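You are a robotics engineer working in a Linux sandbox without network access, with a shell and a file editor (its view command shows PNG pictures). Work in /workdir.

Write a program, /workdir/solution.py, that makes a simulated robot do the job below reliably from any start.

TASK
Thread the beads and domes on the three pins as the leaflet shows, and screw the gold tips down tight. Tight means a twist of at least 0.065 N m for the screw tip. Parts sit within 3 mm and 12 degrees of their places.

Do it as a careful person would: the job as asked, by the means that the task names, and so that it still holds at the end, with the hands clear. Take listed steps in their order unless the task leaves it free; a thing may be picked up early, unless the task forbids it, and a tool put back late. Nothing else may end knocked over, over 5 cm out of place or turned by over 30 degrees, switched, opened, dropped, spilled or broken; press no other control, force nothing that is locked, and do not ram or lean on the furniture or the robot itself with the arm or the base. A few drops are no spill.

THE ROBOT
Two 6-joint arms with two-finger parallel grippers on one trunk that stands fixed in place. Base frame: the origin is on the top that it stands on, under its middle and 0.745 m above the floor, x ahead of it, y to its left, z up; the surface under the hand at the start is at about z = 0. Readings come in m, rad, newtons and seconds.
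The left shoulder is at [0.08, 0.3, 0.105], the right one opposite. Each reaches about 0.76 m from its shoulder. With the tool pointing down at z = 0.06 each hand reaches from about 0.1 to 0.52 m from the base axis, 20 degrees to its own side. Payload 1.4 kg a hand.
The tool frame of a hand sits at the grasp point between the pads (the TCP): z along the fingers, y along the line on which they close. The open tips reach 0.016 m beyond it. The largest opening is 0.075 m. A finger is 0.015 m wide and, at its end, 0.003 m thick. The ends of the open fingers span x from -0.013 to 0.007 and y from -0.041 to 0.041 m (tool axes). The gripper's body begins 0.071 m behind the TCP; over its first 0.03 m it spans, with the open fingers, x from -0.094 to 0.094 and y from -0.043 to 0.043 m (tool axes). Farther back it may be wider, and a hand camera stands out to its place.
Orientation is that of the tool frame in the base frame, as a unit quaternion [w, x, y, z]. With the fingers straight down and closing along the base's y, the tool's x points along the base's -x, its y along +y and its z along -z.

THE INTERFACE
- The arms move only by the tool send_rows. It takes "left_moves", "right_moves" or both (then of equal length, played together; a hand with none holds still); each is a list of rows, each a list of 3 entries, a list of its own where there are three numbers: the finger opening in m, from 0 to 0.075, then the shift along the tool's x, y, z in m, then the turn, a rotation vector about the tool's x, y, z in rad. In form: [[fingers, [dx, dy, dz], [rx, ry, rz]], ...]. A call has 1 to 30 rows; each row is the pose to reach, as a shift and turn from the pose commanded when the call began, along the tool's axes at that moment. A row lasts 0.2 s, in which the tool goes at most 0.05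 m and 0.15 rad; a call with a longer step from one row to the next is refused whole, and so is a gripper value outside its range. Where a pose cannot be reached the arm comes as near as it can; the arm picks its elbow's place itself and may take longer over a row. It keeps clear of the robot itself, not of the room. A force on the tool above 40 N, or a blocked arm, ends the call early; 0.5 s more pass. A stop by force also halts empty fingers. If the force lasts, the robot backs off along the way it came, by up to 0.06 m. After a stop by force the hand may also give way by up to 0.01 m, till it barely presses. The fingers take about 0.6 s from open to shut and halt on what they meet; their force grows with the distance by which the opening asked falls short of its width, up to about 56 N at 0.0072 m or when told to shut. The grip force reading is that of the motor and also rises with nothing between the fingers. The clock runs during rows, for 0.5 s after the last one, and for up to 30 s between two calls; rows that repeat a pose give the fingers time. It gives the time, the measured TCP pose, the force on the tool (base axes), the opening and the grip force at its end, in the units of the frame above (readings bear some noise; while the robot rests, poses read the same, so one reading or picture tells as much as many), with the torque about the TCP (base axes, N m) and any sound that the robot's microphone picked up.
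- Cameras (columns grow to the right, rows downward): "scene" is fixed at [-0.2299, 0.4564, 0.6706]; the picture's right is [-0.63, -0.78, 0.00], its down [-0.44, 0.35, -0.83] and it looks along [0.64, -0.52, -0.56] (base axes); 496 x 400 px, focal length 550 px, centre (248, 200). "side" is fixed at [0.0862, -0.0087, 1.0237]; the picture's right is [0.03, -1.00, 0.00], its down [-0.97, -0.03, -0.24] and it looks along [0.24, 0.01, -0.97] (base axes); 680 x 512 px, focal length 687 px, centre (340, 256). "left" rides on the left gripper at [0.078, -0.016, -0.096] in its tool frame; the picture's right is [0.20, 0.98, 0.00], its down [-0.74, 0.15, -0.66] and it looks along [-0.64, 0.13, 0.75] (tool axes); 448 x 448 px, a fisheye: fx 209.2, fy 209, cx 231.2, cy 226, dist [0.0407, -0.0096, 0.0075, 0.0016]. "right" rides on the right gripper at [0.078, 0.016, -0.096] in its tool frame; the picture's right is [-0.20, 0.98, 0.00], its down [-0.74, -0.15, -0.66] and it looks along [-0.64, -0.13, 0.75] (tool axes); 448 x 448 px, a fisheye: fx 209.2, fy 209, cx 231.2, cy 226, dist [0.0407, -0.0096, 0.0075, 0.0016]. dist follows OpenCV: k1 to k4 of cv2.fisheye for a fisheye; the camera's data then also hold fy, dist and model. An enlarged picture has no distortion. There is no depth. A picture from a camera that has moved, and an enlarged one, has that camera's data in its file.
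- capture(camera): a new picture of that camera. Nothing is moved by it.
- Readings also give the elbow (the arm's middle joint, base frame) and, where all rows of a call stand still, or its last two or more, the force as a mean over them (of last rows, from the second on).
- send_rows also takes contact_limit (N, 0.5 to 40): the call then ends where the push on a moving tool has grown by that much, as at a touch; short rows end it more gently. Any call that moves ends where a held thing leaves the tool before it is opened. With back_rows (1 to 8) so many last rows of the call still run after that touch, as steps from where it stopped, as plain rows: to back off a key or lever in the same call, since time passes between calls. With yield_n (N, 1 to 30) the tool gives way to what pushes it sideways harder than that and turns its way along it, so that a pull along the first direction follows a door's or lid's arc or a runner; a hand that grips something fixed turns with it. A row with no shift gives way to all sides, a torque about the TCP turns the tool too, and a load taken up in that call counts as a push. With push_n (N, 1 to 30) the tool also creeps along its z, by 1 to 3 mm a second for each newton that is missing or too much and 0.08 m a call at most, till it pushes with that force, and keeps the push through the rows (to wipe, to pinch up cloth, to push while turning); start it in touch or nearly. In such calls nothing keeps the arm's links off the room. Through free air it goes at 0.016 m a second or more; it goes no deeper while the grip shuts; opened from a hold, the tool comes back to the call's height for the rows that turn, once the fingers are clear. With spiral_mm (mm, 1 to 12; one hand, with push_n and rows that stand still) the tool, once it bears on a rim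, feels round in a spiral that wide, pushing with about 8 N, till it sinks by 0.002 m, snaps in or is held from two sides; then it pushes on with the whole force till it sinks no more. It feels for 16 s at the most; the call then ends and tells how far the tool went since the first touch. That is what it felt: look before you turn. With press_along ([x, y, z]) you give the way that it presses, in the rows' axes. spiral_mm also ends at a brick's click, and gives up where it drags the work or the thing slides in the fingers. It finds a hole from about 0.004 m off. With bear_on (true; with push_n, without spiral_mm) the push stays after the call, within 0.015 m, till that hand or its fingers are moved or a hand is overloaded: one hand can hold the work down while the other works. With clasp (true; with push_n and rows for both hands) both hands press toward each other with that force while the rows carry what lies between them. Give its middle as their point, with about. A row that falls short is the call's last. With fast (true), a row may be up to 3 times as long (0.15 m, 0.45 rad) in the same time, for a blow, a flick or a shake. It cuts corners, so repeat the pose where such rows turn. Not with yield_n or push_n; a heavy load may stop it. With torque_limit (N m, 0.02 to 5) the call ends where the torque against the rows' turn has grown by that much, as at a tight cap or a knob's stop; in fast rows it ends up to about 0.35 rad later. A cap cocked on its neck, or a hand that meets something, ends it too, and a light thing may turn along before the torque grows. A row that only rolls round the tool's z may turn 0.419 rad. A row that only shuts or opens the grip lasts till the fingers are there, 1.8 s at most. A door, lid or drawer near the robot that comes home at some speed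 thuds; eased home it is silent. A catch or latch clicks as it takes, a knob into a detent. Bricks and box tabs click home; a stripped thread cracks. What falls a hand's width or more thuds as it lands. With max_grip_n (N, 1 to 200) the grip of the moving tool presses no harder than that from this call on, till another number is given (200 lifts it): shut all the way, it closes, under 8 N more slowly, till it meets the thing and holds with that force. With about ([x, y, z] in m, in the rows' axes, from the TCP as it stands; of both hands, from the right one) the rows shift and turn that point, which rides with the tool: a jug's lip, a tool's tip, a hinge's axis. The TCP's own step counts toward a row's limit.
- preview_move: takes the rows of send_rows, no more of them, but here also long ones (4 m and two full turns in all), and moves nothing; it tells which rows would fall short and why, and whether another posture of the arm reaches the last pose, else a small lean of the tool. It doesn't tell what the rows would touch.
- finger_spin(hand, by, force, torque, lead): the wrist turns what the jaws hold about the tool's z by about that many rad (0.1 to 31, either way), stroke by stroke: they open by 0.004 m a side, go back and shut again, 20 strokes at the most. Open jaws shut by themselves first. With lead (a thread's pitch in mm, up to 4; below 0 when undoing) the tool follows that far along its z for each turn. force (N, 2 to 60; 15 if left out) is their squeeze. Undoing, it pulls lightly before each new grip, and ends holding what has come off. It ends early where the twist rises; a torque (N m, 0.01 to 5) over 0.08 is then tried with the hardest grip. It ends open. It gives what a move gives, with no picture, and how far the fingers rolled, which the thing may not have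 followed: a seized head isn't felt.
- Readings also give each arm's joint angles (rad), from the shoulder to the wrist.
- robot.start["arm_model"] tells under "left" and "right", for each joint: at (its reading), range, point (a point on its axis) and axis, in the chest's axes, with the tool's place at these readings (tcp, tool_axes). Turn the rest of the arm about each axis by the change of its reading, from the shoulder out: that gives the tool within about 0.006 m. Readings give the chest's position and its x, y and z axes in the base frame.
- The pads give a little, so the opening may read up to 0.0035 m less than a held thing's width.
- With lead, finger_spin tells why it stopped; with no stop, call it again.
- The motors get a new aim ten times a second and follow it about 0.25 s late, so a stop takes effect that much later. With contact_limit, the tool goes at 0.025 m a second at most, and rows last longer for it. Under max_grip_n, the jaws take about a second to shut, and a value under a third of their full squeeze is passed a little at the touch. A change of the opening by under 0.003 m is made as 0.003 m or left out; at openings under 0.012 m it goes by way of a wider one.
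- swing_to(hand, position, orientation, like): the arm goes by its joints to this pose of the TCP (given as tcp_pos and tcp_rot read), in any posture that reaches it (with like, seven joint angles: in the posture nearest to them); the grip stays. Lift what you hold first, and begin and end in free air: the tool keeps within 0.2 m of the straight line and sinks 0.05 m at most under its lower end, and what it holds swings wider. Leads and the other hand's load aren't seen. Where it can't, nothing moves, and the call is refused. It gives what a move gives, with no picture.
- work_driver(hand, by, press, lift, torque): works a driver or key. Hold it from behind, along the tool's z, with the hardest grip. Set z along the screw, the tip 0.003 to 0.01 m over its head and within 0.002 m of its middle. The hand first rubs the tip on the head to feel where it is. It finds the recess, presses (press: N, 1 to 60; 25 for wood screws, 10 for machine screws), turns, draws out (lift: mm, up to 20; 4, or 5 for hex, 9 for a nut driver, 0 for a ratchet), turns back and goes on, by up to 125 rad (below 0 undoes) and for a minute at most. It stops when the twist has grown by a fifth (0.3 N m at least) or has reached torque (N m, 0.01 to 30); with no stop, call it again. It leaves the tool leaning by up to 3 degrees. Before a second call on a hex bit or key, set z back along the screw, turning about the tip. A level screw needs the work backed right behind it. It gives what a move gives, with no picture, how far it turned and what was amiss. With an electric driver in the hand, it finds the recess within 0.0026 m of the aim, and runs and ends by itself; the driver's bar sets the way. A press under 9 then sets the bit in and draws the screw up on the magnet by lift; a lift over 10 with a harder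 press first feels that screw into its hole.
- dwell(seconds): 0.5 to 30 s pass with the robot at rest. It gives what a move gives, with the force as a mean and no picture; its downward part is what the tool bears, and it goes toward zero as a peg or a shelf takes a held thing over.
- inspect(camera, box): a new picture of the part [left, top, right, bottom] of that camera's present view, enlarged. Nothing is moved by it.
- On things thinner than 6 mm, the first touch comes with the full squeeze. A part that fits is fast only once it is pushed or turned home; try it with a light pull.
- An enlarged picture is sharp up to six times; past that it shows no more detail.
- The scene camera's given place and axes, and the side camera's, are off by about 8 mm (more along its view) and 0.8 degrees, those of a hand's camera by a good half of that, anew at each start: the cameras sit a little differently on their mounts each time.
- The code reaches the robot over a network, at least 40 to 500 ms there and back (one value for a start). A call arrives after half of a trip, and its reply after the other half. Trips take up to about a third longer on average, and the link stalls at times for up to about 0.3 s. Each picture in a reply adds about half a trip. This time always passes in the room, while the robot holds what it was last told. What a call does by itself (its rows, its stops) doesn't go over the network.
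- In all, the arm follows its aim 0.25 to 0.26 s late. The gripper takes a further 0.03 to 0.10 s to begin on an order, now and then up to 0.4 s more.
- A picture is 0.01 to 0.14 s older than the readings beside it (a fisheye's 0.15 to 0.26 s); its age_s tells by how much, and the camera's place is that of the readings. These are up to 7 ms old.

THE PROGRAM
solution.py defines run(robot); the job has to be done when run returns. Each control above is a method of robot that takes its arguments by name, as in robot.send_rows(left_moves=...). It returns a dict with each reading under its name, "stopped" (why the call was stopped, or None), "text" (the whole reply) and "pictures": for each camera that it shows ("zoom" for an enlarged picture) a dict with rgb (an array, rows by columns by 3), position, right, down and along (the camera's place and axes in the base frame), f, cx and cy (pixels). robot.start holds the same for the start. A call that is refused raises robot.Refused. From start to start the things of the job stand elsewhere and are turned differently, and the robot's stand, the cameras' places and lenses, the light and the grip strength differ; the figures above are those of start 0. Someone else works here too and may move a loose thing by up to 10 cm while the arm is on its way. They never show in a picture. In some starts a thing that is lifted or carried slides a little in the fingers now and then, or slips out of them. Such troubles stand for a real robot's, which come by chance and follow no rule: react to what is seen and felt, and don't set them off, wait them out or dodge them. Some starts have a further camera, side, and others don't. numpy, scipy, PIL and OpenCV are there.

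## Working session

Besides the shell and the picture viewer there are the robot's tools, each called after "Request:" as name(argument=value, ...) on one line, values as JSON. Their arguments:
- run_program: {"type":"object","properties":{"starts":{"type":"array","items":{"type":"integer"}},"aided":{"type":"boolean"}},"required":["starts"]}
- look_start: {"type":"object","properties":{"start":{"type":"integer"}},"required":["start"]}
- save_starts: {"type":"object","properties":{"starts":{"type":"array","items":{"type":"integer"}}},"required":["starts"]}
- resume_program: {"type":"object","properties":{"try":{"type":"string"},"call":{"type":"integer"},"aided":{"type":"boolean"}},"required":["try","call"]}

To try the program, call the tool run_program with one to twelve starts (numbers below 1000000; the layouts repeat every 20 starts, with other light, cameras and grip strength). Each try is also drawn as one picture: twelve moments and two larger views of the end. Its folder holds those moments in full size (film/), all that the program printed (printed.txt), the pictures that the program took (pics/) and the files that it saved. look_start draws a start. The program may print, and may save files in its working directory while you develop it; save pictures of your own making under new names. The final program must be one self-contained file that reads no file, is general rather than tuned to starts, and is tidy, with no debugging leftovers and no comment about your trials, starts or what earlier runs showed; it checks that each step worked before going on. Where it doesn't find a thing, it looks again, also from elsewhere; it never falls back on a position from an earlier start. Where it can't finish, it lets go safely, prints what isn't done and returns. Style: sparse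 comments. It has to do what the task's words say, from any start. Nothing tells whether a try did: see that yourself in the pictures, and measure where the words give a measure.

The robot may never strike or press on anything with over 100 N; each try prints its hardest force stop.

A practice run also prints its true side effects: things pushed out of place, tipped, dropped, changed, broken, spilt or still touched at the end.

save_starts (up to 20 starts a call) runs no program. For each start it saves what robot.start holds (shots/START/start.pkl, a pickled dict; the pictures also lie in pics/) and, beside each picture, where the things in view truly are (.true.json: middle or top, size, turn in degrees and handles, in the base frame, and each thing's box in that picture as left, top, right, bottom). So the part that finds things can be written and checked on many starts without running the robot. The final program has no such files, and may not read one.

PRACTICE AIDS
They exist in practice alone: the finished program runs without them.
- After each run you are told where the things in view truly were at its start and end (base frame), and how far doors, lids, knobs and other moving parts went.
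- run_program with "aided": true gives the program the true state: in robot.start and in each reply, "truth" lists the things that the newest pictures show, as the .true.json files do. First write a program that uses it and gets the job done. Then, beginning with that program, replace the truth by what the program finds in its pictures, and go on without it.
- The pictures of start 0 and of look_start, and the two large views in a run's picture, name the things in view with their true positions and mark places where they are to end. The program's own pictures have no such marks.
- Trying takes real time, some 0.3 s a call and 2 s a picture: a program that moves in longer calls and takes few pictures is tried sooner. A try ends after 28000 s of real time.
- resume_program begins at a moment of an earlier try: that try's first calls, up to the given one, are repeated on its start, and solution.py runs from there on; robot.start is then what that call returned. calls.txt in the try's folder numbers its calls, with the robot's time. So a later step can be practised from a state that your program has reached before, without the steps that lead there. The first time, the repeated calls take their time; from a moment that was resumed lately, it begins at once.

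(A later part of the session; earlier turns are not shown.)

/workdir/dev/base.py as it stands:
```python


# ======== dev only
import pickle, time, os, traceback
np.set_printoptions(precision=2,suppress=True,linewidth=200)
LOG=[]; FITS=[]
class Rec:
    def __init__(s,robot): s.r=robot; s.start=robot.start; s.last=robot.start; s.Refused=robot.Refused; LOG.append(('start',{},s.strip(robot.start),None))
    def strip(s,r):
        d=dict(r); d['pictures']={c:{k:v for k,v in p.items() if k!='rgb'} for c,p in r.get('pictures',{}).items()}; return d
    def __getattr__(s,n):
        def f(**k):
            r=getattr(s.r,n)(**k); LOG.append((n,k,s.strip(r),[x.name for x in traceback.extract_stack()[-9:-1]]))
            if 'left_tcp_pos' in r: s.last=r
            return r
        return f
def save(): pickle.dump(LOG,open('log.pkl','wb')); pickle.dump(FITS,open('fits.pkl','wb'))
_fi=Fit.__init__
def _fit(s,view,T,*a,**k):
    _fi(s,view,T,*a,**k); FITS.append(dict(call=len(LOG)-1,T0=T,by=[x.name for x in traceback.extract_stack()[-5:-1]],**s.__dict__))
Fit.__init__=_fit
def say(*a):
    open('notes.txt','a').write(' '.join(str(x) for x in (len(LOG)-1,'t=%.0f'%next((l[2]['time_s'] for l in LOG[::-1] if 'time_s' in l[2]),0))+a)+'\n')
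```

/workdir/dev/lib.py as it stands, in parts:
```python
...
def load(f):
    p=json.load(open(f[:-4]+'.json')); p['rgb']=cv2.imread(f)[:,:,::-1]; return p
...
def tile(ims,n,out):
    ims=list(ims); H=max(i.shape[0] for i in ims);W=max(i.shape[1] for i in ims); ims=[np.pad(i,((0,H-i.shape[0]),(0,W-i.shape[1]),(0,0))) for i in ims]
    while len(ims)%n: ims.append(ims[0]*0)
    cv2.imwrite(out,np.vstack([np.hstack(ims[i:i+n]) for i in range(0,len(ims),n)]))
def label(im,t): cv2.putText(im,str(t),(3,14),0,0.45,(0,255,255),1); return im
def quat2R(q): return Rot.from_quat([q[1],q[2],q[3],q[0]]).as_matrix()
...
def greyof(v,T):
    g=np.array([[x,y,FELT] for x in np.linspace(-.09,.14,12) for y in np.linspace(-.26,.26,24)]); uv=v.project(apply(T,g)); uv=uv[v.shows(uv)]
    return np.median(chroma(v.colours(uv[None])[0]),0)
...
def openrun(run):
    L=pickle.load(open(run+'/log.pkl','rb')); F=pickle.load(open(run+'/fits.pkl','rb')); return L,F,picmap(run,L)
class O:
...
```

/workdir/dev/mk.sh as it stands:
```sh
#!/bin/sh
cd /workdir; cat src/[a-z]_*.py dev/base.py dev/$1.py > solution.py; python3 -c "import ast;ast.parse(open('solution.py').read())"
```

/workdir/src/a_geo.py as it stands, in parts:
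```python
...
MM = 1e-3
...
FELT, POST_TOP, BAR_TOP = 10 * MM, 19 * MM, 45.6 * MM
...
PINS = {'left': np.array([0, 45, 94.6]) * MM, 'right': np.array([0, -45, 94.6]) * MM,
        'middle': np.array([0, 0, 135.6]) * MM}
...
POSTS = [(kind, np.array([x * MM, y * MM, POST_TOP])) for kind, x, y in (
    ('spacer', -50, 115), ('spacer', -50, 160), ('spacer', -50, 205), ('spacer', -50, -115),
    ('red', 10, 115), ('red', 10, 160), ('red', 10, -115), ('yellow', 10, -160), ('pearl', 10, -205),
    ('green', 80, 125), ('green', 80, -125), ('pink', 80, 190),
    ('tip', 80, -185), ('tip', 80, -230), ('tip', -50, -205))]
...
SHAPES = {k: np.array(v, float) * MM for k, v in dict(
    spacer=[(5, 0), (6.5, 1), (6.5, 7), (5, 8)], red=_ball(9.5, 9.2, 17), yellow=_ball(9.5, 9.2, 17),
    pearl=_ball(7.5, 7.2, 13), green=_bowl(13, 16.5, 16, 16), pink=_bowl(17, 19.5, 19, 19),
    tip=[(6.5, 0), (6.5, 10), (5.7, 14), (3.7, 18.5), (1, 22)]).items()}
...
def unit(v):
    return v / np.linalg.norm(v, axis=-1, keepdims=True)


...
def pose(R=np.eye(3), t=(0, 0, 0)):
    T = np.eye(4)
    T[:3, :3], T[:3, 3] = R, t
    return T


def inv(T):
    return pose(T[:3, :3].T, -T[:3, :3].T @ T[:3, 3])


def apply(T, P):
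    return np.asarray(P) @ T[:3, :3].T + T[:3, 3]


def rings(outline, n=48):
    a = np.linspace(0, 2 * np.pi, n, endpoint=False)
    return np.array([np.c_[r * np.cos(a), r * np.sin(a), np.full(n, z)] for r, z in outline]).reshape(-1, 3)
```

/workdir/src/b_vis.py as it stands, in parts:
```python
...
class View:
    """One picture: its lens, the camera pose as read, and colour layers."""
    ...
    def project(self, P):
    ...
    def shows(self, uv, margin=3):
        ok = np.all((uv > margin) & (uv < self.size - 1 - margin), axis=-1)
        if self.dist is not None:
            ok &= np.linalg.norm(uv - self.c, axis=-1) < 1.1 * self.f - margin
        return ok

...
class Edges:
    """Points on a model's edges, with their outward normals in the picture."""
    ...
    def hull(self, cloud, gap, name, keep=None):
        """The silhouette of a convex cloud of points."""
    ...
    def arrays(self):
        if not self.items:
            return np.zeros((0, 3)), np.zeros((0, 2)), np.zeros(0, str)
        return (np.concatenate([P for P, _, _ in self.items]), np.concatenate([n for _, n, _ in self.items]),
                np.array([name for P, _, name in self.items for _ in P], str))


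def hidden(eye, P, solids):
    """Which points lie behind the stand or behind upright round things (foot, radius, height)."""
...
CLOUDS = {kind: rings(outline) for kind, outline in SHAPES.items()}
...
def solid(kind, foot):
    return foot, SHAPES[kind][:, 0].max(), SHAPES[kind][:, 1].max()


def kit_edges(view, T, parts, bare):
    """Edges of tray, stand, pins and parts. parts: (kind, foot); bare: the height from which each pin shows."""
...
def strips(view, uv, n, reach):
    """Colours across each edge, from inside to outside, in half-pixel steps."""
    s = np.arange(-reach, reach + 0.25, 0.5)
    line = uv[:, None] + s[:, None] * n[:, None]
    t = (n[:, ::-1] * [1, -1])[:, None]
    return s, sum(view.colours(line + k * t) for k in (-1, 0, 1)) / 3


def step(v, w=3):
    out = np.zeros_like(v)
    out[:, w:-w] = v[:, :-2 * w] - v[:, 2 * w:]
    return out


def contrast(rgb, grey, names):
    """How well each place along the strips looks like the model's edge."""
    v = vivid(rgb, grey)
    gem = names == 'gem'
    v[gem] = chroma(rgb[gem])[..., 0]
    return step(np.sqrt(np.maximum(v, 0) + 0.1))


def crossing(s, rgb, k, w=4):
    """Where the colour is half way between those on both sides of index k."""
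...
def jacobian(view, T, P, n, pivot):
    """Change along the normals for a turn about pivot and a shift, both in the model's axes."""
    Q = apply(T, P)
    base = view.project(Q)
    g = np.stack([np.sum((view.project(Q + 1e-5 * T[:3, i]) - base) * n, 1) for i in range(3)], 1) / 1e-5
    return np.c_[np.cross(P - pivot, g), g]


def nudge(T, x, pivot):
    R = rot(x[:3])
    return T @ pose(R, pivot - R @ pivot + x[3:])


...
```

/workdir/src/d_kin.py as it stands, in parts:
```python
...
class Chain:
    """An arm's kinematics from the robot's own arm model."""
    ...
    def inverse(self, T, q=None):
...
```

Request:
run_program(starts=[3,19], aided=true)

```text
start 3: the program crashed; ended at 0 s after 0 calls; force stops 0; side effects: none; picture: runs/010_start3/film.png
truly, at the start (base frame, m): spacer bead middle [0.271, 0.099, 0.023], turned -96.0 degrees; silk bead middle [0.33, 0.093, 0.028], turned -96.0 degrees; small dome middle [0.401, 0.096, 0.027], turned -96.0 degrees; spacer bead middle [0.275, 0.143, 0.023], turned -96.0 degrees; silk bead middle [0.335, 0.138, 0.028], turned -96.0 degrees; small dome middle [0.377, -0.153, 0.027], turned -96.0 degrees; spacer bead middle [0.279, 0.188, 0.023], turned -96.0 degrees; silk bead middle [0.304, -0.181, 0.028], turned -96.0 degrees; pearl bead middle [0.299, -0.226, 0.026], turned -96.0 degrees; silk bead middle [0.308, -0.136, 0.028], turned -96.0 degrees; spacer bead middle [0.248, -0.13, 0.023], turned -96.0 degrees; large dome middle [0.407, 0.161, 0.028], turned -96.0 degrees; screw tip middle [0.371, -0.213, 0.03], turned -96.0 degrees; screw tip middle [0.366, -0.257, 0.03], turned -96.0 degrees; screw tip middle [0.24, -0.22, 0.03], turned -96.0 degrees; orange t-shirt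 middle [0.375, 0.414, 0.032], its own corners (two of the hem, then the upper outer ends) [[0.296, 0.418, 0.001], [0.368, 0.419, 0.001], [0.414, 0.311, 0.001], [0.328, 0.496, 0.001]], the middle of its top edge [0.456, 0.384, 0.005], 20% lying open
truly, at the end (base frame, m): spacer bead middle [0.271, 0.099, 0.023], turned -96.0 degrees; silk bead middle [0.33, 0.093, 0.028], turned -96.0 degrees; small dome middle [0.401, 0.096, 0.027], turned -96.0 degrees; spacer bead middle [0.275, 0.143, 0.023], turned -96.0 degrees; silk bead middle [0.335, 0.138, 0.028], turned -96.0 degrees; small dome middle [0.377, -0.153, 0.027], turned -96.0 degrees; spacer bead middle [0.279, 0.188, 0.023], turned -96.0 degrees; silk bead middle [0.304, -0.181, 0.028], turned -96.0 degrees; pearl bead middle [0.299, -0.226, 0.026], turned -96.0 degrees; silk bead middle [0.308, -0.136, 0.028], turned -96.0 degrees; spacer bead middle [0.248, -0.13, 0.023], turned -96.0 degrees; large dome middle [0.407, 0.161, 0.028], turned -96.0 degrees; screw tip middle [0.371, -0.213, 0.03], turned -96.0 degrees; screw tip middle [0.366, -0.257, 0.03], turned -96.0 degrees; screw tip middle [0.24, -0.22, 0.03], turned -96.0 degrees; orange t-shirt middle [0.375, 0.414, 0.032], its own corners (two of the hem, then the upper outer ends) [[0.296, 0.418, 0.001], [0.368, 0.419, 0.001], [0.414, 0.311, 0.001], [0.328, 0.496, 0.001]], the middle of its top edge [0.456, 0.384, 0.005], 20% lying open
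Traceback (most recent call last):
  File "solution.py", line 719
    for kind,foot in sorted([q for q in POSTS if h.lens.shows(h.lens.project(apply(T,q[1])),50)],key=lambda q:np.linalg.norm(q[1]-eye))[:3]): h.picture(apply(T,CLOUDS[kind]+foot))
                                                                                                                                           ^
SyntaxError: unmatched ')'

start 19: the program crashed; ended at 0 s after 0 calls; force stops 0; side effects: none; picture: runs/010_start19/film.png
truly, at the start (base frame, m): spacer bead middle [0.277, 0.134, 0.023], turned -84.0 degrees; silk bead middle [0.337, 0.14, 0.028], turned -84.0 degrees; small dome middle [0.406, 0.157, 0.027], turned -84.0 degrees; spacer bead middle [0.273, 0.178, 0.023], turned -84.0 degrees; silk bead middle [0.332, 0.184, 0.028], turned -84.0 degrees; small dome middle [0.43, -0.092, 0.027], turned -84.0 degrees; spacer bead middle [0.268, 0.223, 0.023], turned -84.0 degrees; silk bead middle [0.364, -0.134, 0.028], turned -84.0 degrees; pearl bead middle [0.369, -0.179, 0.026], turned -84.0 degrees; silk bead middle [0.36, -0.089, 0.028], turned -84.0 degrees; spacer bead middle [0.3, -0.095, 0.023], turned -84.0 degrees; large dome middle [0.399, 0.221, 0.028], turned -84.0 degrees; screw tip middle [0.436, -0.152, 0.03], turned -84.0 degrees; screw tip middle [0.441, -0.197, 0.03], turned -84.0 degrees; screw tip middle [0.309, -0.185, 0.03], turned -84.0 degrees; orange t-shirt middle [0.318, 0.464, 0.032], its own corners (two of the hem, then the upper outer ends) [[0.239, 0.451, 0.001], [0.311, 0.467, 0.001], [0.376, 0.37, 0.001], [0.256, 0.535, 0.001]], the middle of its top edge [0.403, 0.449, 0.005], 20% lying open
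truly, at the end (base frame, m): spacer bead middle [0.277, 0.134, 0.023], turned -84.0 degrees; silk bead middle [0.337, 0.14, 0.028], turned -84.0 degrees; small dome middle [0.406, 0.157, 0.027], turned -84.0 degrees; spacer bead middle [0.273, 0.178, 0.023], turned -84.0 degrees; silk bead middle [0.332, 0.184, 0.028], turned -84.0 degrees; small dome middle [0.43, -0.092, 0.027], turned -84.0 degrees; spacer bead middle [0.268, 0.223, 0.023], turned -84.0 degrees; silk bead middle [0.364, -0.134, 0.028], turned -84.0 degrees; pearl bead middle [0.369, -0.179, 0.026], turned -84.0 degrees; silk bead middle [0.36, -0.089, 0.028], turned -84.0 degrees; spacer bead middle [0.3, -0.095, 0.023], turned -84.0 degrees; large dome middle [0.399, 0.221, 0.028], turned -84.0 degrees; screw tip middle [0.436, -0.152, 0.03], turned -84.0 degrees; screw tip middle [0.441, -0.197, 0.03], turned -84.0 degrees; screw tip middle [0.309, -0.185, 0.03], turned -84.0 degrees; orange t-shirt middle [0.318, 0.464, 0.032], its own corners (two of the hem, then the upper outer ends) [[0.239, 0.451, 0.001], [0.311, 0.467, 0.001], [0.376, 0.37, 0.001], [0.256, 0.535, 0.001]], the middle of its top edge [0.403, 0.449, 0.005], 20% lying open
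Traceback (most recent call last):
  File "solution.py", line 719
    for kind,foot in sorted([q for q in POSTS if h.lens.shows(h.lens.project(apply(T,q[1])),50)],key=lambda q:np.linalg.norm(q[1]-eye))[:3]): h.picture(apply(T,CLOUDS[kind]+foot))
                                                                                                                                           ^
SyntaxError: unmatched ')'
```

```bash
cd /workdir; cat runs/010_start*/notes.txt
```

```text
cat: 'runs/010_start*/notes.txt': No such file or directory
```

```bash
cd /workdir; sed -i 's/\[:3\]): h.picture/[:3]: h.picture/' dev/e7.py; dev/mk.sh e7 && echo ok
```

```text
ok
```

Request:
run_program(starts=[3,19], aided=true)

```text
start 3: the program ran to its end; ended at 77 s after 172 calls; force stops 0; side effects: none; picture: runs/011_start3/film.png
truly, at the start (base frame, m): spacer bead middle [0.271, 0.099, 0.023], turned -96.0 degrees; silk bead middle [0.33, 0.093, 0.028], turned -96.0 degrees; small dome middle [0.401, 0.096, 0.027], turned -96.0 degrees; spacer bead middle [0.275, 0.143, 0.023], turned -96.0 degrees; silk bead middle [0.335, 0.138, 0.028], turned -96.0 degrees; small dome middle [0.377, -0.153, 0.027], turned -96.0 degrees; spacer bead middle [0.279, 0.188, 0.023], turned -96.0 degrees; silk bead middle [0.304, -0.181, 0.028], turned -96.0 degrees; pearl bead middle [0.299, -0.226, 0.026], turned -96.0 degrees; silk bead middle [0.308, -0.136, 0.028], turned -96.0 degrees; spacer bead middle [0.248, -0.13, 0.023], turned -96.0 degrees; large dome middle [0.407, 0.161, 0.028], turned -96.0 degrees; screw tip middle [0.371, -0.213, 0.03], turned -96.0 degrees; screw tip middle [0.366, -0.257, 0.03], turned -96.0 degrees; screw tip middle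 [0.24, -0.22, 0.03], turned -96.0 degrees; orange t-shirt middle [0.375, 0.414, 0.032], its own corners (two of the hem, then the upper outer ends) [[0.296, 0.418, 0.001], [0.368, 0.419, 0.001], [0.414, 0.311, 0.001], [0.328, 0.496, 0.001]], the middle of its top edge [0.456, 0.384, 0.005], 20% lying open
truly, at the end (base frame, m): spacer bead middle [0.271, 0.099, 0.023], turned -96.0 degrees; silk bead middle [0.33, 0.093, 0.028], turned -96.0 degrees; small dome middle [0.401, 0.096, 0.027], turned -96.0 degrees; spacer bead middle [0.275, 0.143, 0.023], turned -96.0 degrees; silk bead middle [0.335, 0.138, 0.028], turned -96.0 degrees; small dome middle [0.377, -0.153, 0.027], turned -96.0 degrees; spacer bead middle [0.279, 0.188, 0.023], turned -96.0 degrees; silk bead middle [0.304, -0.181, 0.028], turned -96.0 degrees; pearl bead middle [0.299, -0.226, 0.026], turned -96.0 degrees; silk bead middle [0.308, -0.136, 0.028], turned -96.0 degrees; spacer bead middle [0.248, -0.13, 0.023], turned -96.0 degrees; large dome middle [0.407, 0.161, 0.028], turned -96.0 degrees; screw tip middle [0.371, -0.213, 0.03], turned -96.0 degrees; screw tip middle [0.366, -0.257, 0.03], turned -96.0 degrees; screw tip middle [0.24, -0.22, 0.03], turned -96.0 degrees; orange t-shirt middle [0.375, 0.414, 0.032], its own corners (two of the hem, then the upper outer ends) [[0.296, 0.418, 0.001], [0.368, 0.419, 0.001], [0.414, 0.311, 0.001], [0.328, 0.496, 0.001]], the middle of its top edge [0.456, 0.384, 0.005], 20% lying open

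start 19: the program ran to its end; ended at 95 s after 172 calls; force stops 0; side effects: none; picture: runs/011_start19/film.png
truly, at the start (base frame, m): spacer bead middle [0.277, 0.134, 0.023], turned -84.0 degrees; silk bead middle [0.337, 0.14, 0.028], turned -84.0 degrees; small dome middle [0.406, 0.157, 0.027], turned -84.0 degrees; spacer bead middle [0.273, 0.178, 0.023], turned -84.0 degrees; silk bead middle [0.332, 0.184, 0.028], turned -84.0 degrees; small dome middle [0.43, -0.092, 0.027], turned -84.0 degrees; spacer bead middle [0.268, 0.223, 0.023], turned -84.0 degrees; silk bead middle [0.364, -0.134, 0.028], turned -84.0 degrees; pearl bead middle [0.369, -0.179, 0.026], turned -84.0 degrees; silk bead middle [0.36, -0.089, 0.028], turned -84.0 degrees; spacer bead middle [0.3, -0.095, 0.023], turned -84.0 degrees; large dome middle [0.399, 0.221, 0.028], turned -84.0 degrees; screw tip middle [0.436, -0.152, 0.03], turned -84.0 degrees; screw tip middle [0.441, -0.197, 0.03], turned -84.0 degrees; screw tip middle [0.309, -0.185, 0.03], turned -84.0 degrees; orange t-shirt middle [0.318, 0.464, 0.032], its own corners (two of the hem, then the upper outer ends) [[0.239, 0.451, 0.001], [0.311, 0.467, 0.001], [0.376, 0.37, 0.001], [0.256, 0.535, 0.001]], the middle of its top edge [0.403, 0.449, 0.005], 20% lying open
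truly, at the end (base frame, m): spacer bead middle [0.277, 0.134, 0.023], turned -84.0 degrees; silk bead middle [0.337, 0.14, 0.028], turned -84.0 degrees; small dome middle [0.406, 0.157, 0.027], turned -84.0 degrees; spacer bead middle [0.273, 0.178, 0.023], turned -84.0 degrees; silk bead middle [0.332, 0.184, 0.028], turned -84.0 degrees; small dome middle [0.43, -0.092, 0.027], turned -84.0 degrees; spacer bead middle [0.268, 0.223, 0.023], turned -84.0 degrees; silk bead middle [0.364, -0.134, 0.028], turned -84.0 degrees; pearl bead middle [0.369, -0.179, 0.026], turned -84.0 degrees; silk bead middle [0.36, -0.089, 0.028], turned -84.0 degrees; spacer bead middle [0.3, -0.095, 0.023], turned -84.0 degrees; large dome middle [0.399, 0.221, 0.028], turned -84.0 degrees; screw tip middle [0.436, -0.152, 0.03], turned -84.0 degrees; screw tip middle [0.441, -0.197, 0.03], turned -84.0 degrees; screw tip middle [0.309, -0.185, 0.03], turned -84.0 degrees; orange t-shirt middle [0.318, 0.464, 0.032], its own corners (two of the hem, then the upper outer ends) [[0.239, 0.451, 0.001], [0.311, 0.467, 0.001], [0.376, 0.37, 0.001], [0.256, 0.535, 0.001]], the middle of its top edge [0.403, 0.449, 0.005], 20% lying open
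```

```bash
cd /workdir; cat runs/011_start*/notes.txt
```

```text
10 t=8 left [0.   0.   0.17] settle [-0.47  0.41 -0.33] 0.94 487
20 t=13 left [0.   0.04 0.12] settle [-1.41  1.32 -0.17] 0.91 519
30 t=18 left [0.   0.06 0.13] settle [-1.35  1.01 -1.21] 0.87 471
40 t=23 left [0.02 0.15 0.07] settle [ 0.21 -0.36  0.15] 0.8 406
50 t=28 left [0.08 0.16 0.06] settle [-1.61  0.65 -0.95] 0.84 271
60 t=33 left [0.09 0.2  0.07] settle [ 0.12 -0.03 -0.45] 0.87 266
70 t=38 left [-0.03  0.16  0.06] settle [-1.76  0.6  -0.74] 0.78 262
80 t=43 left [0.03 0.19 0.07] settle [ 1.67 -0.56  0.13] 0.84 391
95 t=56 right [0.   0.   0.17] settle [-0.26 -0.3  -0.15] 0.88 451
105 t=60 right [ 0.   -0.04  0.12] settle [-1.27 -1.25 -0.86] 0.84 461
115 t=65 right [ 0.   -0.06  0.13] settle [-1.86 -1.43 -1.71] 0.77 420
125 t=70 right [ 0.02 -0.15  0.07] settle [-0.01 -0.02 -0.22] 0.81 431
135 t=75 right [ 0.08 -0.16  0.06] settle [-2.12 -1.07 -1.33] 0.83 261
145 t=80 right [ 0.09 -0.2   0.07] settle [-0.07 -0.07  0.5 ] 0.84 234
155 t=85 right [-0.03 -0.16  0.06] settle [-2.37 -0.53 -0.27] 0.81 396
165 t=90 right [ 0.03 -0.19  0.07] settle [2.44 0.89 0.07] 0.87 309
10 t=8 left [0.   0.   0.17] settle [-2.13  1.82 -0.87] 0.93 491
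20 t=11 left [0.   0.04 0.12] settle [-2.88  2.62 -1.66] 0.89 479
30 t=15 left [0.   0.06 0.13] settle [-3.31  3.34 -3.08] 0.86 470
40 t=19 left [0.02 0.15 0.07] settle [ 0.66 -0.28  0.23] 0.78 387
50 t=23 left [0.08 0.16 0.06] settle [-3.15  2.04 -1.95] 0.85 324
60 t=27 left [0.09 0.2  0.07] settle [ 3.14 -1.28  0.18] 0.83 257
70 t=31 left [-0.03  0.16  0.06] settle [-2.94  1.62 -0.95] 0.73 319
80 t=35 left [0.03 0.19 0.07] settle [ 3.99 -1.27  0.32] 0.85 375
95 t=46 right [0.   0.   0.17] settle [-1.66 -2.64 -0.95] 0.92 490
105 t=50 right [ 0.   -0.04  0.12] settle [-2.51 -4.03 -1.23] 0.93 521
115 t=53 right [ 0.   -0.06  0.13] settle [-3.55 -3.3  -3.44] 0.91 492
125 t=58 right [ 0.02 -0.15  0.07] settle [0.01 0.04 0.15] 0.81 424
135 t=61 right [ 0.08 -0.16  0.06] settle [-4.05 -1.96 -3.01] 0.89 275
145 t=65 right [ 0.09 -0.2   0.07] settle [6.43 2.08 1.03] 0.88 238
155 t=69 right [-0.03 -0.16  0.06] settle [-1.72 -0.34 -0.71] 0.79 355
165 t=73 right [ 0.03 -0.19  0.07] settle [4.48 2.07 0.56] 0.88 356
```

```bash
cd /workdir; cat > dev/t11.py <<'E'
exec(open('/workdir/dev/lib.py').read())
np.set_printoptions(precision=1,suppress=True,linewidth=220,floatmode='fixed')
for run in('runs/011_start3','runs/011_start19'):
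    L,F,PM=openrun(run); h='right'; C=Chain(L[0][2],h)
    def cam(p): return pose(Rot.from_matrix(np.array([p['right'],p['down'],p['along']]).T).as_matrix(),p['position'])
    def tcp(r): return pose(quat2R(r[h+'_tcp_rot']),r[h+'_tcp_pos'])
    print(L[113][2].keys(), L[113][2]['text'][:300])
    for i in (112,142):
        X=inv(cam(L[i+3][2]['pictures'][h]))@tcp(L[i+2][2]); Q=[]
        for k in range(i,i+7):
            r=L[k][2]; T=tcp(r) if not r['pictures'] else cam(list(r['pictures'].values())[0])@X; Q.append((L[k][0],r.get('time_s'),C.inverse(T)))
        print(len(L[i][1][h+'_moves']),'rows')
        for n,t,q in Q[:5]: print(n,t,(q-Q[-1][2])*1e3)
E
python3 dev/t11.py; sed -n 110,120p runs/011_start3/calls.txt | cut -c1-100
```

```text
dict_keys(['stopped', 'text', 'taken', 'truth', 'pictures']) taken
4 rows
send_rows 52.1 [-0.6 -1.0  1.7  5.2 -2.1  0.8]
capture None [ 1.2  0.2  0.7  2.4 -0.3  0.9]
dwell 53.4 [ 0.0 -0.0  0.0  0.0  0.0  0.0]
capture None [0.0 0.0 0.0 0.0 0.0 0.0]
inspect None [0.0 0.0 0.0 0.0 0.0 0.0]
5 rows
send_rows 63.8 [  0.6  -0.2   0.4 -12.1   1.2   0.5]
capture None [ 0.3  1.1 -0.3 -5.6 -0.2  0.4]
dwell 65.1 [ 0.0 -0.0  0.0 -0.0  0.0  0.0]
capture None [0.0 0.0 0.0 0.0 0.0 0.0]
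inspect None [0.0 0.0 0.0 0.0 0.0 0.0]
dict_keys(['stopped', 'text', 'taken', 'truth', 'pictures']) taken
4 rows
send_rows 63.8 [ 0.0 -2.2  2.0  8.7 -1.3 -0.8]
capture None [-0.6 -0.6 -0.7  2.9 -0.2 -0.2]
dwell 65.3 [ 0.0 -0.0  0.0  0.0  0.0 -0.0]
capture None [0.0 0.0 0.0 0.0 0.0 0.0]
inspect None [0.0 0.0 0.0 0.0 0.0 0.0]
5 rows
send_rows 78.9 [-0.7 -2.4  1.8 -1.7 -1.8 -0.4]
capture None [ 0.1 -0.1  0.1 -1.5 -0.0  0.1]
dwell 80.4 [ 0.0 -0.0  0.0 -0.0  0.0  0.0]
capture None [0.0 0.0 0.0 0.0 0.0 0.0]
inspect None [0.0 0.0 0.0 0.0 0.0 0.0]
110 50.5 s inspect
111 50.6 s inspect
112 52.1 s send_rows
113 52.1 s capture
114 53.4 s dwell
115 53.5 s capture
116 53.7 s inspect
117 53.9 s inspect
118 54.0 s inspect
119 54.2 s inspect
120 54.3 s inspect
```

```bash
cd /workdir; cat > dev/t12.py <<'E'
exec(open('/workdir/dev/lib.py').read())
def ball(r,half,h,e=2):
    z=h/2*np.sin(np.linspace(-1.2,1.2,21))/np.sin(1.2); return np.c_[r*np.maximum(1-np.abs(z/half)**e,0.01)**(1/e),z+h/2]
def bowl(r,half,mid,h):
    z=h*np.linspace(0,1,17)**1.5; return np.c_[r*np.sqrt(np.maximum(1-(np.minimum(z-mid,0)/half)**2,0.01)),z]
from scipy.interpolate import CubicSpline
def spl(zs,rs,n=17):
    z=np.linspace(zs[0],zs[-1],n); return np.c_[CubicSpline(zs,rs)(z),z]
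PAR=dict(sR=6.5,sz=0.8,bR=9.5,bC=9.2,be=2,pR=7.5,pC=7.2,pe=2,g0=7,g1=10.2,g2=12,g3=12.8,g4=13,gH=16,k0=8.5,k1=13,k2=15.5,k3=16.7,k4=17,kH=19,t0=6.4,t1=6.5,t2=5.5,t3=3.6,t4=1,tH=22)
def shapes(p):
    p=O(p); b=ball(p.bR,p.bC,17,p.be)
    return {k:np.array(v)*MM for k,v in dict(spacer=[(2.7,0),(p.sR,p.sz),(p.sR,8-p.sz),(2.7,8)],red=b,yellow=b,pearl=ball(p.pR,p.pC,13,p.pe),
      green=spl(np.linspace(0,p.gH,5),[p.g0,p.g1,p.g2,p.g3,p.g4]),pink=spl(np.linspace(0,p.kH,5),[p.k0,p.k1,p.k2,p.k3,p.k4]),tip=np.r_[[(p.t0,0)],spl(np.linspace(11,p.tH,4),[p.t1,p.t2,p.t3,p.t4],7)]).items()}
BAND=dict(spacer=(2,6),red=(7,10),yellow=(7,10),pearl=(0,0),green=(9.5,15.7),pink=(12,18.7),tip=(0,0))
lin=['rimx+','rimx-','rimy','rimz','trayx+','trayx-','trayy','trayz','standx','standy','standz','footz','pinr','pinx','piny','gemr','gemz','gemx','gemy','fu','fv','ff','partz','grow']
G=[]
for run in('runs/011_start3','runs/011_start19'):
    L,F,PM=openrun(run)
    for f in F:
        if f['by']==['pose']:
            i=f['call']; V=[]
            while i in PM: V.append(PM[i]); i+=1
            v=View(load(V[0])); G.append(dict(T=f['T'],V=V,grey=greyof(v,f['T'])))
def anyedge(rgb,grey,names):
    l=np.log(rgb+12); return np.linalg.norm(np.stack([step(l[...,c]) for c in range(3)],-1),axis=-1)*0.3
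xl=np.zeros(len(lin))
for it in range(4):
    S=shapes(PAR); SHAPES.update(S); CLOUDS.update({k:rings(o,72) for k,o in S.items()}); dS={}
    for k in PAR: q=dict(PAR); q[k]+=0.01; S2=shapes(q); dS[k]={kk:(S2[kk]-S[kk])/0.01 for kk in S}
    names=lin+list(PAR); N=len(names); rows=[];rhs=[];gis=[];wt=[];tags=[]
    for gi,g in enumerate(G):
        T=g['T']; eye=inv(T)[:3,3]
        for fn in g['V']:
            v=View(load(fn)); P,n,nm=kit_edges(v,T,POSTS,{k:BAR_TOP for k in PINS}); k=~np.isin(nm,list(S)); P,n,nm=P[k],n[k],nm[k]; FT=np.zeros_like(P)
            for kind,foot in POSTS:
                e=Edges(v,T); lo,hi=np.array(BAND[kind])*MM+foot[2]
                if v.dist is not None and kind in('pearl','spacer'): continue
                e.hull(CLOUDS[kind]+foot,4,kind,lambda P:((P[:,2]<lo)|(P[:,2]>hi))&(P[:,2]>foot[2]+(3*MM if v.f<900 else 0.5*MM))); p,m,nn=e.arrays()
                if len(p): ok=v.shows(v.project(apply(T,p)),6)&~hidden(eye,p,[solid(*q) for q in POSTS]); P=np.r_[P,p[ok]];n=np.r_[n,m[ok]];nm=np.r_[nm,nn[ok]];FT=np.r_[FT,np.tile(foot,(ok.sum(),1))]
            if len(P)<5: continue
            uv=v.project(apply(T,P)); reach=max(1.5,v.f/200*(2 if it==0 else 0.8)); s,rgb=strips(v,uv,n,np.ceil(reach)+3); c=contrast(rgb,g['grey'],nm); c[nm=='pearl']=anyedge(rgb[nm=='pearl'],0,0)
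            c=c*np.exp(-0.5*(s/reach)**2); k=c.argmax(1); at,jump=crossing(s,rgb,k); ok=(c.max(1)>0.04)&(jump>15)&(rgb.max(2).min(1)>30)
            J=jacobian(v,T,P,n,eye); gr=J[:,3:]*1e-3; A=np.zeros((len(P),N+6)); A[:,N:]=J*1e-3; sg=np.sign(P)
            def add(name,mask,val): A[:,names.index(name)]+=mask*val
            for q in('rim','tray'):
                m=nm==q; y=np.abs(P[:,1])>0.2629; add(q+'y',m&y,gr[:,1]*sg[:,1]); add(q+'x+',m&~y&(P[:,0]>0),gr[:,0]); add(q+'x-',m&~y&(P[:,0]<0),-gr[:,0]); add(q+'z',m,gr[:,2])
            m=np.isin(nm,('stand','foot','corner')); add('standx',m&(np.abs(P[:,0])>0.0219),gr[:,0]*sg[:,0]); add('standy',m&(np.abs(P[:,1])>0.0699),gr[:,1]*sg[:,1]); add('standz',nm=='stand',gr[:,2]); add('footz',nm=='foot',gr[:,2])
            gn=np.linalg.norm(gr,axis=1); m=nm=='pin'; add('pinr',m,gn); add('pinx',m,gr[:,0]); add('piny',m&(np.abs(P[:,1])>0.02),gr[:,1]*sg[:,1])
            m=nm=='gem'; add('gemr',m,gn); add('gemz',m,gr[:,2]); add('gemx',m,gr[:,0]); add('gemy',m,gr[:,1]*sg[:,1])
            if v.dist is not None: add('fu',1,n[:,0]); add('fv',1,n[:,1]); add('ff',1,np.sum((uv-v.c)*n,1)/v.f)
            add('partz',np.isin(nm,list(S)),gr[:,2]); add('grow',1,1)
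            for kind in S:
                m=np.where(nm==kind)[0]; d=P[m]-FT[m]; u=unit(d*[1,1,0])
                for pk in PAR:
                    D=dS[pk][kind]
                    if np.abs(D).max()>0 and len(m): A[m,names.index(pk)]=1e3*(np.interp(d[:,2],S[kind][:,1],D[:,0])*np.sum(gr[m]*u,1)+np.interp(d[:,2],S[kind][:,1],D[:,1])*gr[m,2])
            rows.append(A[ok]);rhs.append(at[ok]);gis.append(gi);wt.append(1/max(1,v.f/500)**2);tags.append(nm[ok])
    M=N+6*len(G); x=np.zeros(M)
    for k in range(6):
        H=np.eye(M)*0.01; H[:N,:N]+=np.eye(N); H[names.index('partz'),names.index('partz')]+=1e8; b=np.zeros(M); R=[]
        for A,r,gi,w0 in zip(rows,rhs,gis,wt):
            ix=np.r_[np.arange(N),N+6*gi+np.arange(6)]; e=(r-A@x[ix]); w=w0/(1+w0*(e/(0.4 if k else 2))**2); H[np.ix_(ix,ix)]+=A.T@(A*w[:,None]); b[ix]+=A.T@(w*r); R.append(e)
        x=np.linalg.solve(H,b)
    for i,k in enumerate(PAR): PAR[k]+=x[len(lin)+i]
    for gi,g in enumerate(G): g['T']=nudge(g['T'],x[N+6*gi:N+6*gi+6]*1e-3,inv(g['T'])[:3,3])
    R=np.concatenate(R); tg=np.concatenate(tags); print(it,len(R),' '.join('%s %.2f'%(k,np.median(np.abs(R[tg==k]))) for k in np.unique(tg)))
print('; '.join('%s %.2f'%(k,v) for k,v in zip(lin,x))); print('; '.join('%s %.2f'%kv for kv in PAR.items()))
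pickle.dump(G,open('viz/t12.pkl','wb'))
E
time python3 dev/t12.py
```

```text
0 53764 corner 0.20 foot 0.25 gem 0.40 green 0.20 pearl 0.31 pin 0.24 pink 0.33 red 0.38 rim 0.20 spacer 0.21 stand 0.15 tip 0.30 tray 0.19 yellow 0.40
1 52312 corner 0.19 foot 0.24 gem 0.33 green 0.18 pearl 0.26 pin 0.22 pink 0.39 red 0.30 rim 0.19 spacer 0.16 stand 0.14 tip 0.23 tray 0.16 yellow 0.31
2 52223 corner 0.19 foot 0.24 gem 0.33 green 0.17 pearl 0.26 pin 0.22 pink 0.38 red 0.29 rim 0.19 spacer 0.16 stand 0.14 tip 0.23 tray 0.17 yellow 0.31
3 52280 corner 0.19 foot 0.24 gem 0.34 green 0.18 pearl 0.26 pin 0.22 pink 0.38 red 0.29 rim 0.19 spacer 0.16 stand 0.13 tip 0.23 tray 0.17 yellow 0.31
rimx+ 0.05; rimx- -0.09; rimy -0.02; rimz -0.17; trayx+ -0.27; trayx- -0.25; trayy -0.26; trayz -0.29; standx -0.16; standy -0.07; standz 0.32; footz -0.12; pinr -0.03; pinx 0.04; piny -0.00; gemr 0.05; gemz 0.25; gemx -0.08; gemy 0.03; fu -0.04; fv -0.12; ff -0.23; partz 0.00; grow -0.05
sR 6.59; sz 1.00; bR 9.54; bC 9.58; be 1.94; pR 7.49; pC 7.46; pe 2.01; g0 5.83; g1 10.91; g2 12.78; g3 13.43; g4 12.95; gH 15.75; k0 7.97; k1 14.21; k2 16.59; k3 17.23; k4 17.05; kH 18.87; t0 6.81; t1 6.75; t2 5.75; t3 4.04; t4 1.52; tH 21.62
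real	0m14.123s
user	0m14.748s
sys	0m0.116s
```

```bash
cd /workdir; grep -ho '{"name": "lumba bar"[^}]*}' shots/*/pics/*.true.json | head -2; cat >> dev/t12.py <<'E'
ims=[]; seen={}
for g in G[::-1]:
    T=g['T']
    for fn in g['V']:
        v=View(load(fn))
        if v.f<1100: continue
        cand=[(k,CLOUDS[k]+f,f) for k,f in POSTS]+[('pin',rings(np.array([(1.5,-6),(1.5,-0.7),(0.8,0)])*MM)+t,t) for t in PINS.values()]
        kind,cl,foot=min(cand,key=lambda c:np.linalg.norm(v.project(apply(T,c[1].mean(0)))-224)); seen[kind]=seen.get(kind,0)+1
        if seen[kind] not in((1,2,3,4,5,6) if kind=='pin' else (1,4)): continue
        uv=v.project(apply(T,cl)); c=(uv.min(0)+uv.max(0))/2; h=np.ptp(uv,axis=0).max()*0.58; k=380/(2*h)
        M=np.array([[k,0,-(c[0]-h)*k],[0,k,-(c[1]-h)*k]]); im=cv2.warpAffine(v.rgb[:,:,::-1].astype(np.uint8),M,(380,380),flags=cv2.INTER_CUBIC)
        cs=[uv]
        if kind not in('pin','tip'): H_=SHAPES[kind][-1,1]; cs+=[v.project(apply(T,rings([(r,H_+z)])+foot)) for r,z in((2.6*MM,0),(2*MM,-0.6*MM))]
        for u in cs: cv2.polylines(im,[(cv2.convexHull(((u-c+h)*k).astype(np.float32))*16).astype(int)],True,(255,90,0),1,cv2.LINE_AA,4)
        ims.append((kind,label(im,kind)))
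tile([i for k,i in sorted(ims,key=lambda a:a[0])],5,'viz/a.png')
E
rm viz/a.png; python3 dev/t12.py >/dev/null
```

```text
{"name": "lumba bar", "centre": [0.336, 0.138, 0.076], "size": [0.11, 0.012, 0.12], "yaw": -84.0, "tilt": 0, "foot_top_z": [0.016, 0.136], "box": [-7, 55, 115, 127]}
{"name": "lumba bar", "centre": [0.336, 0.138, 0.076], "size": [0.11, 0.012, 0.12], "yaw": -84.0, "tilt": 0, "foot_top_z": [0.016, 0.136]}
```

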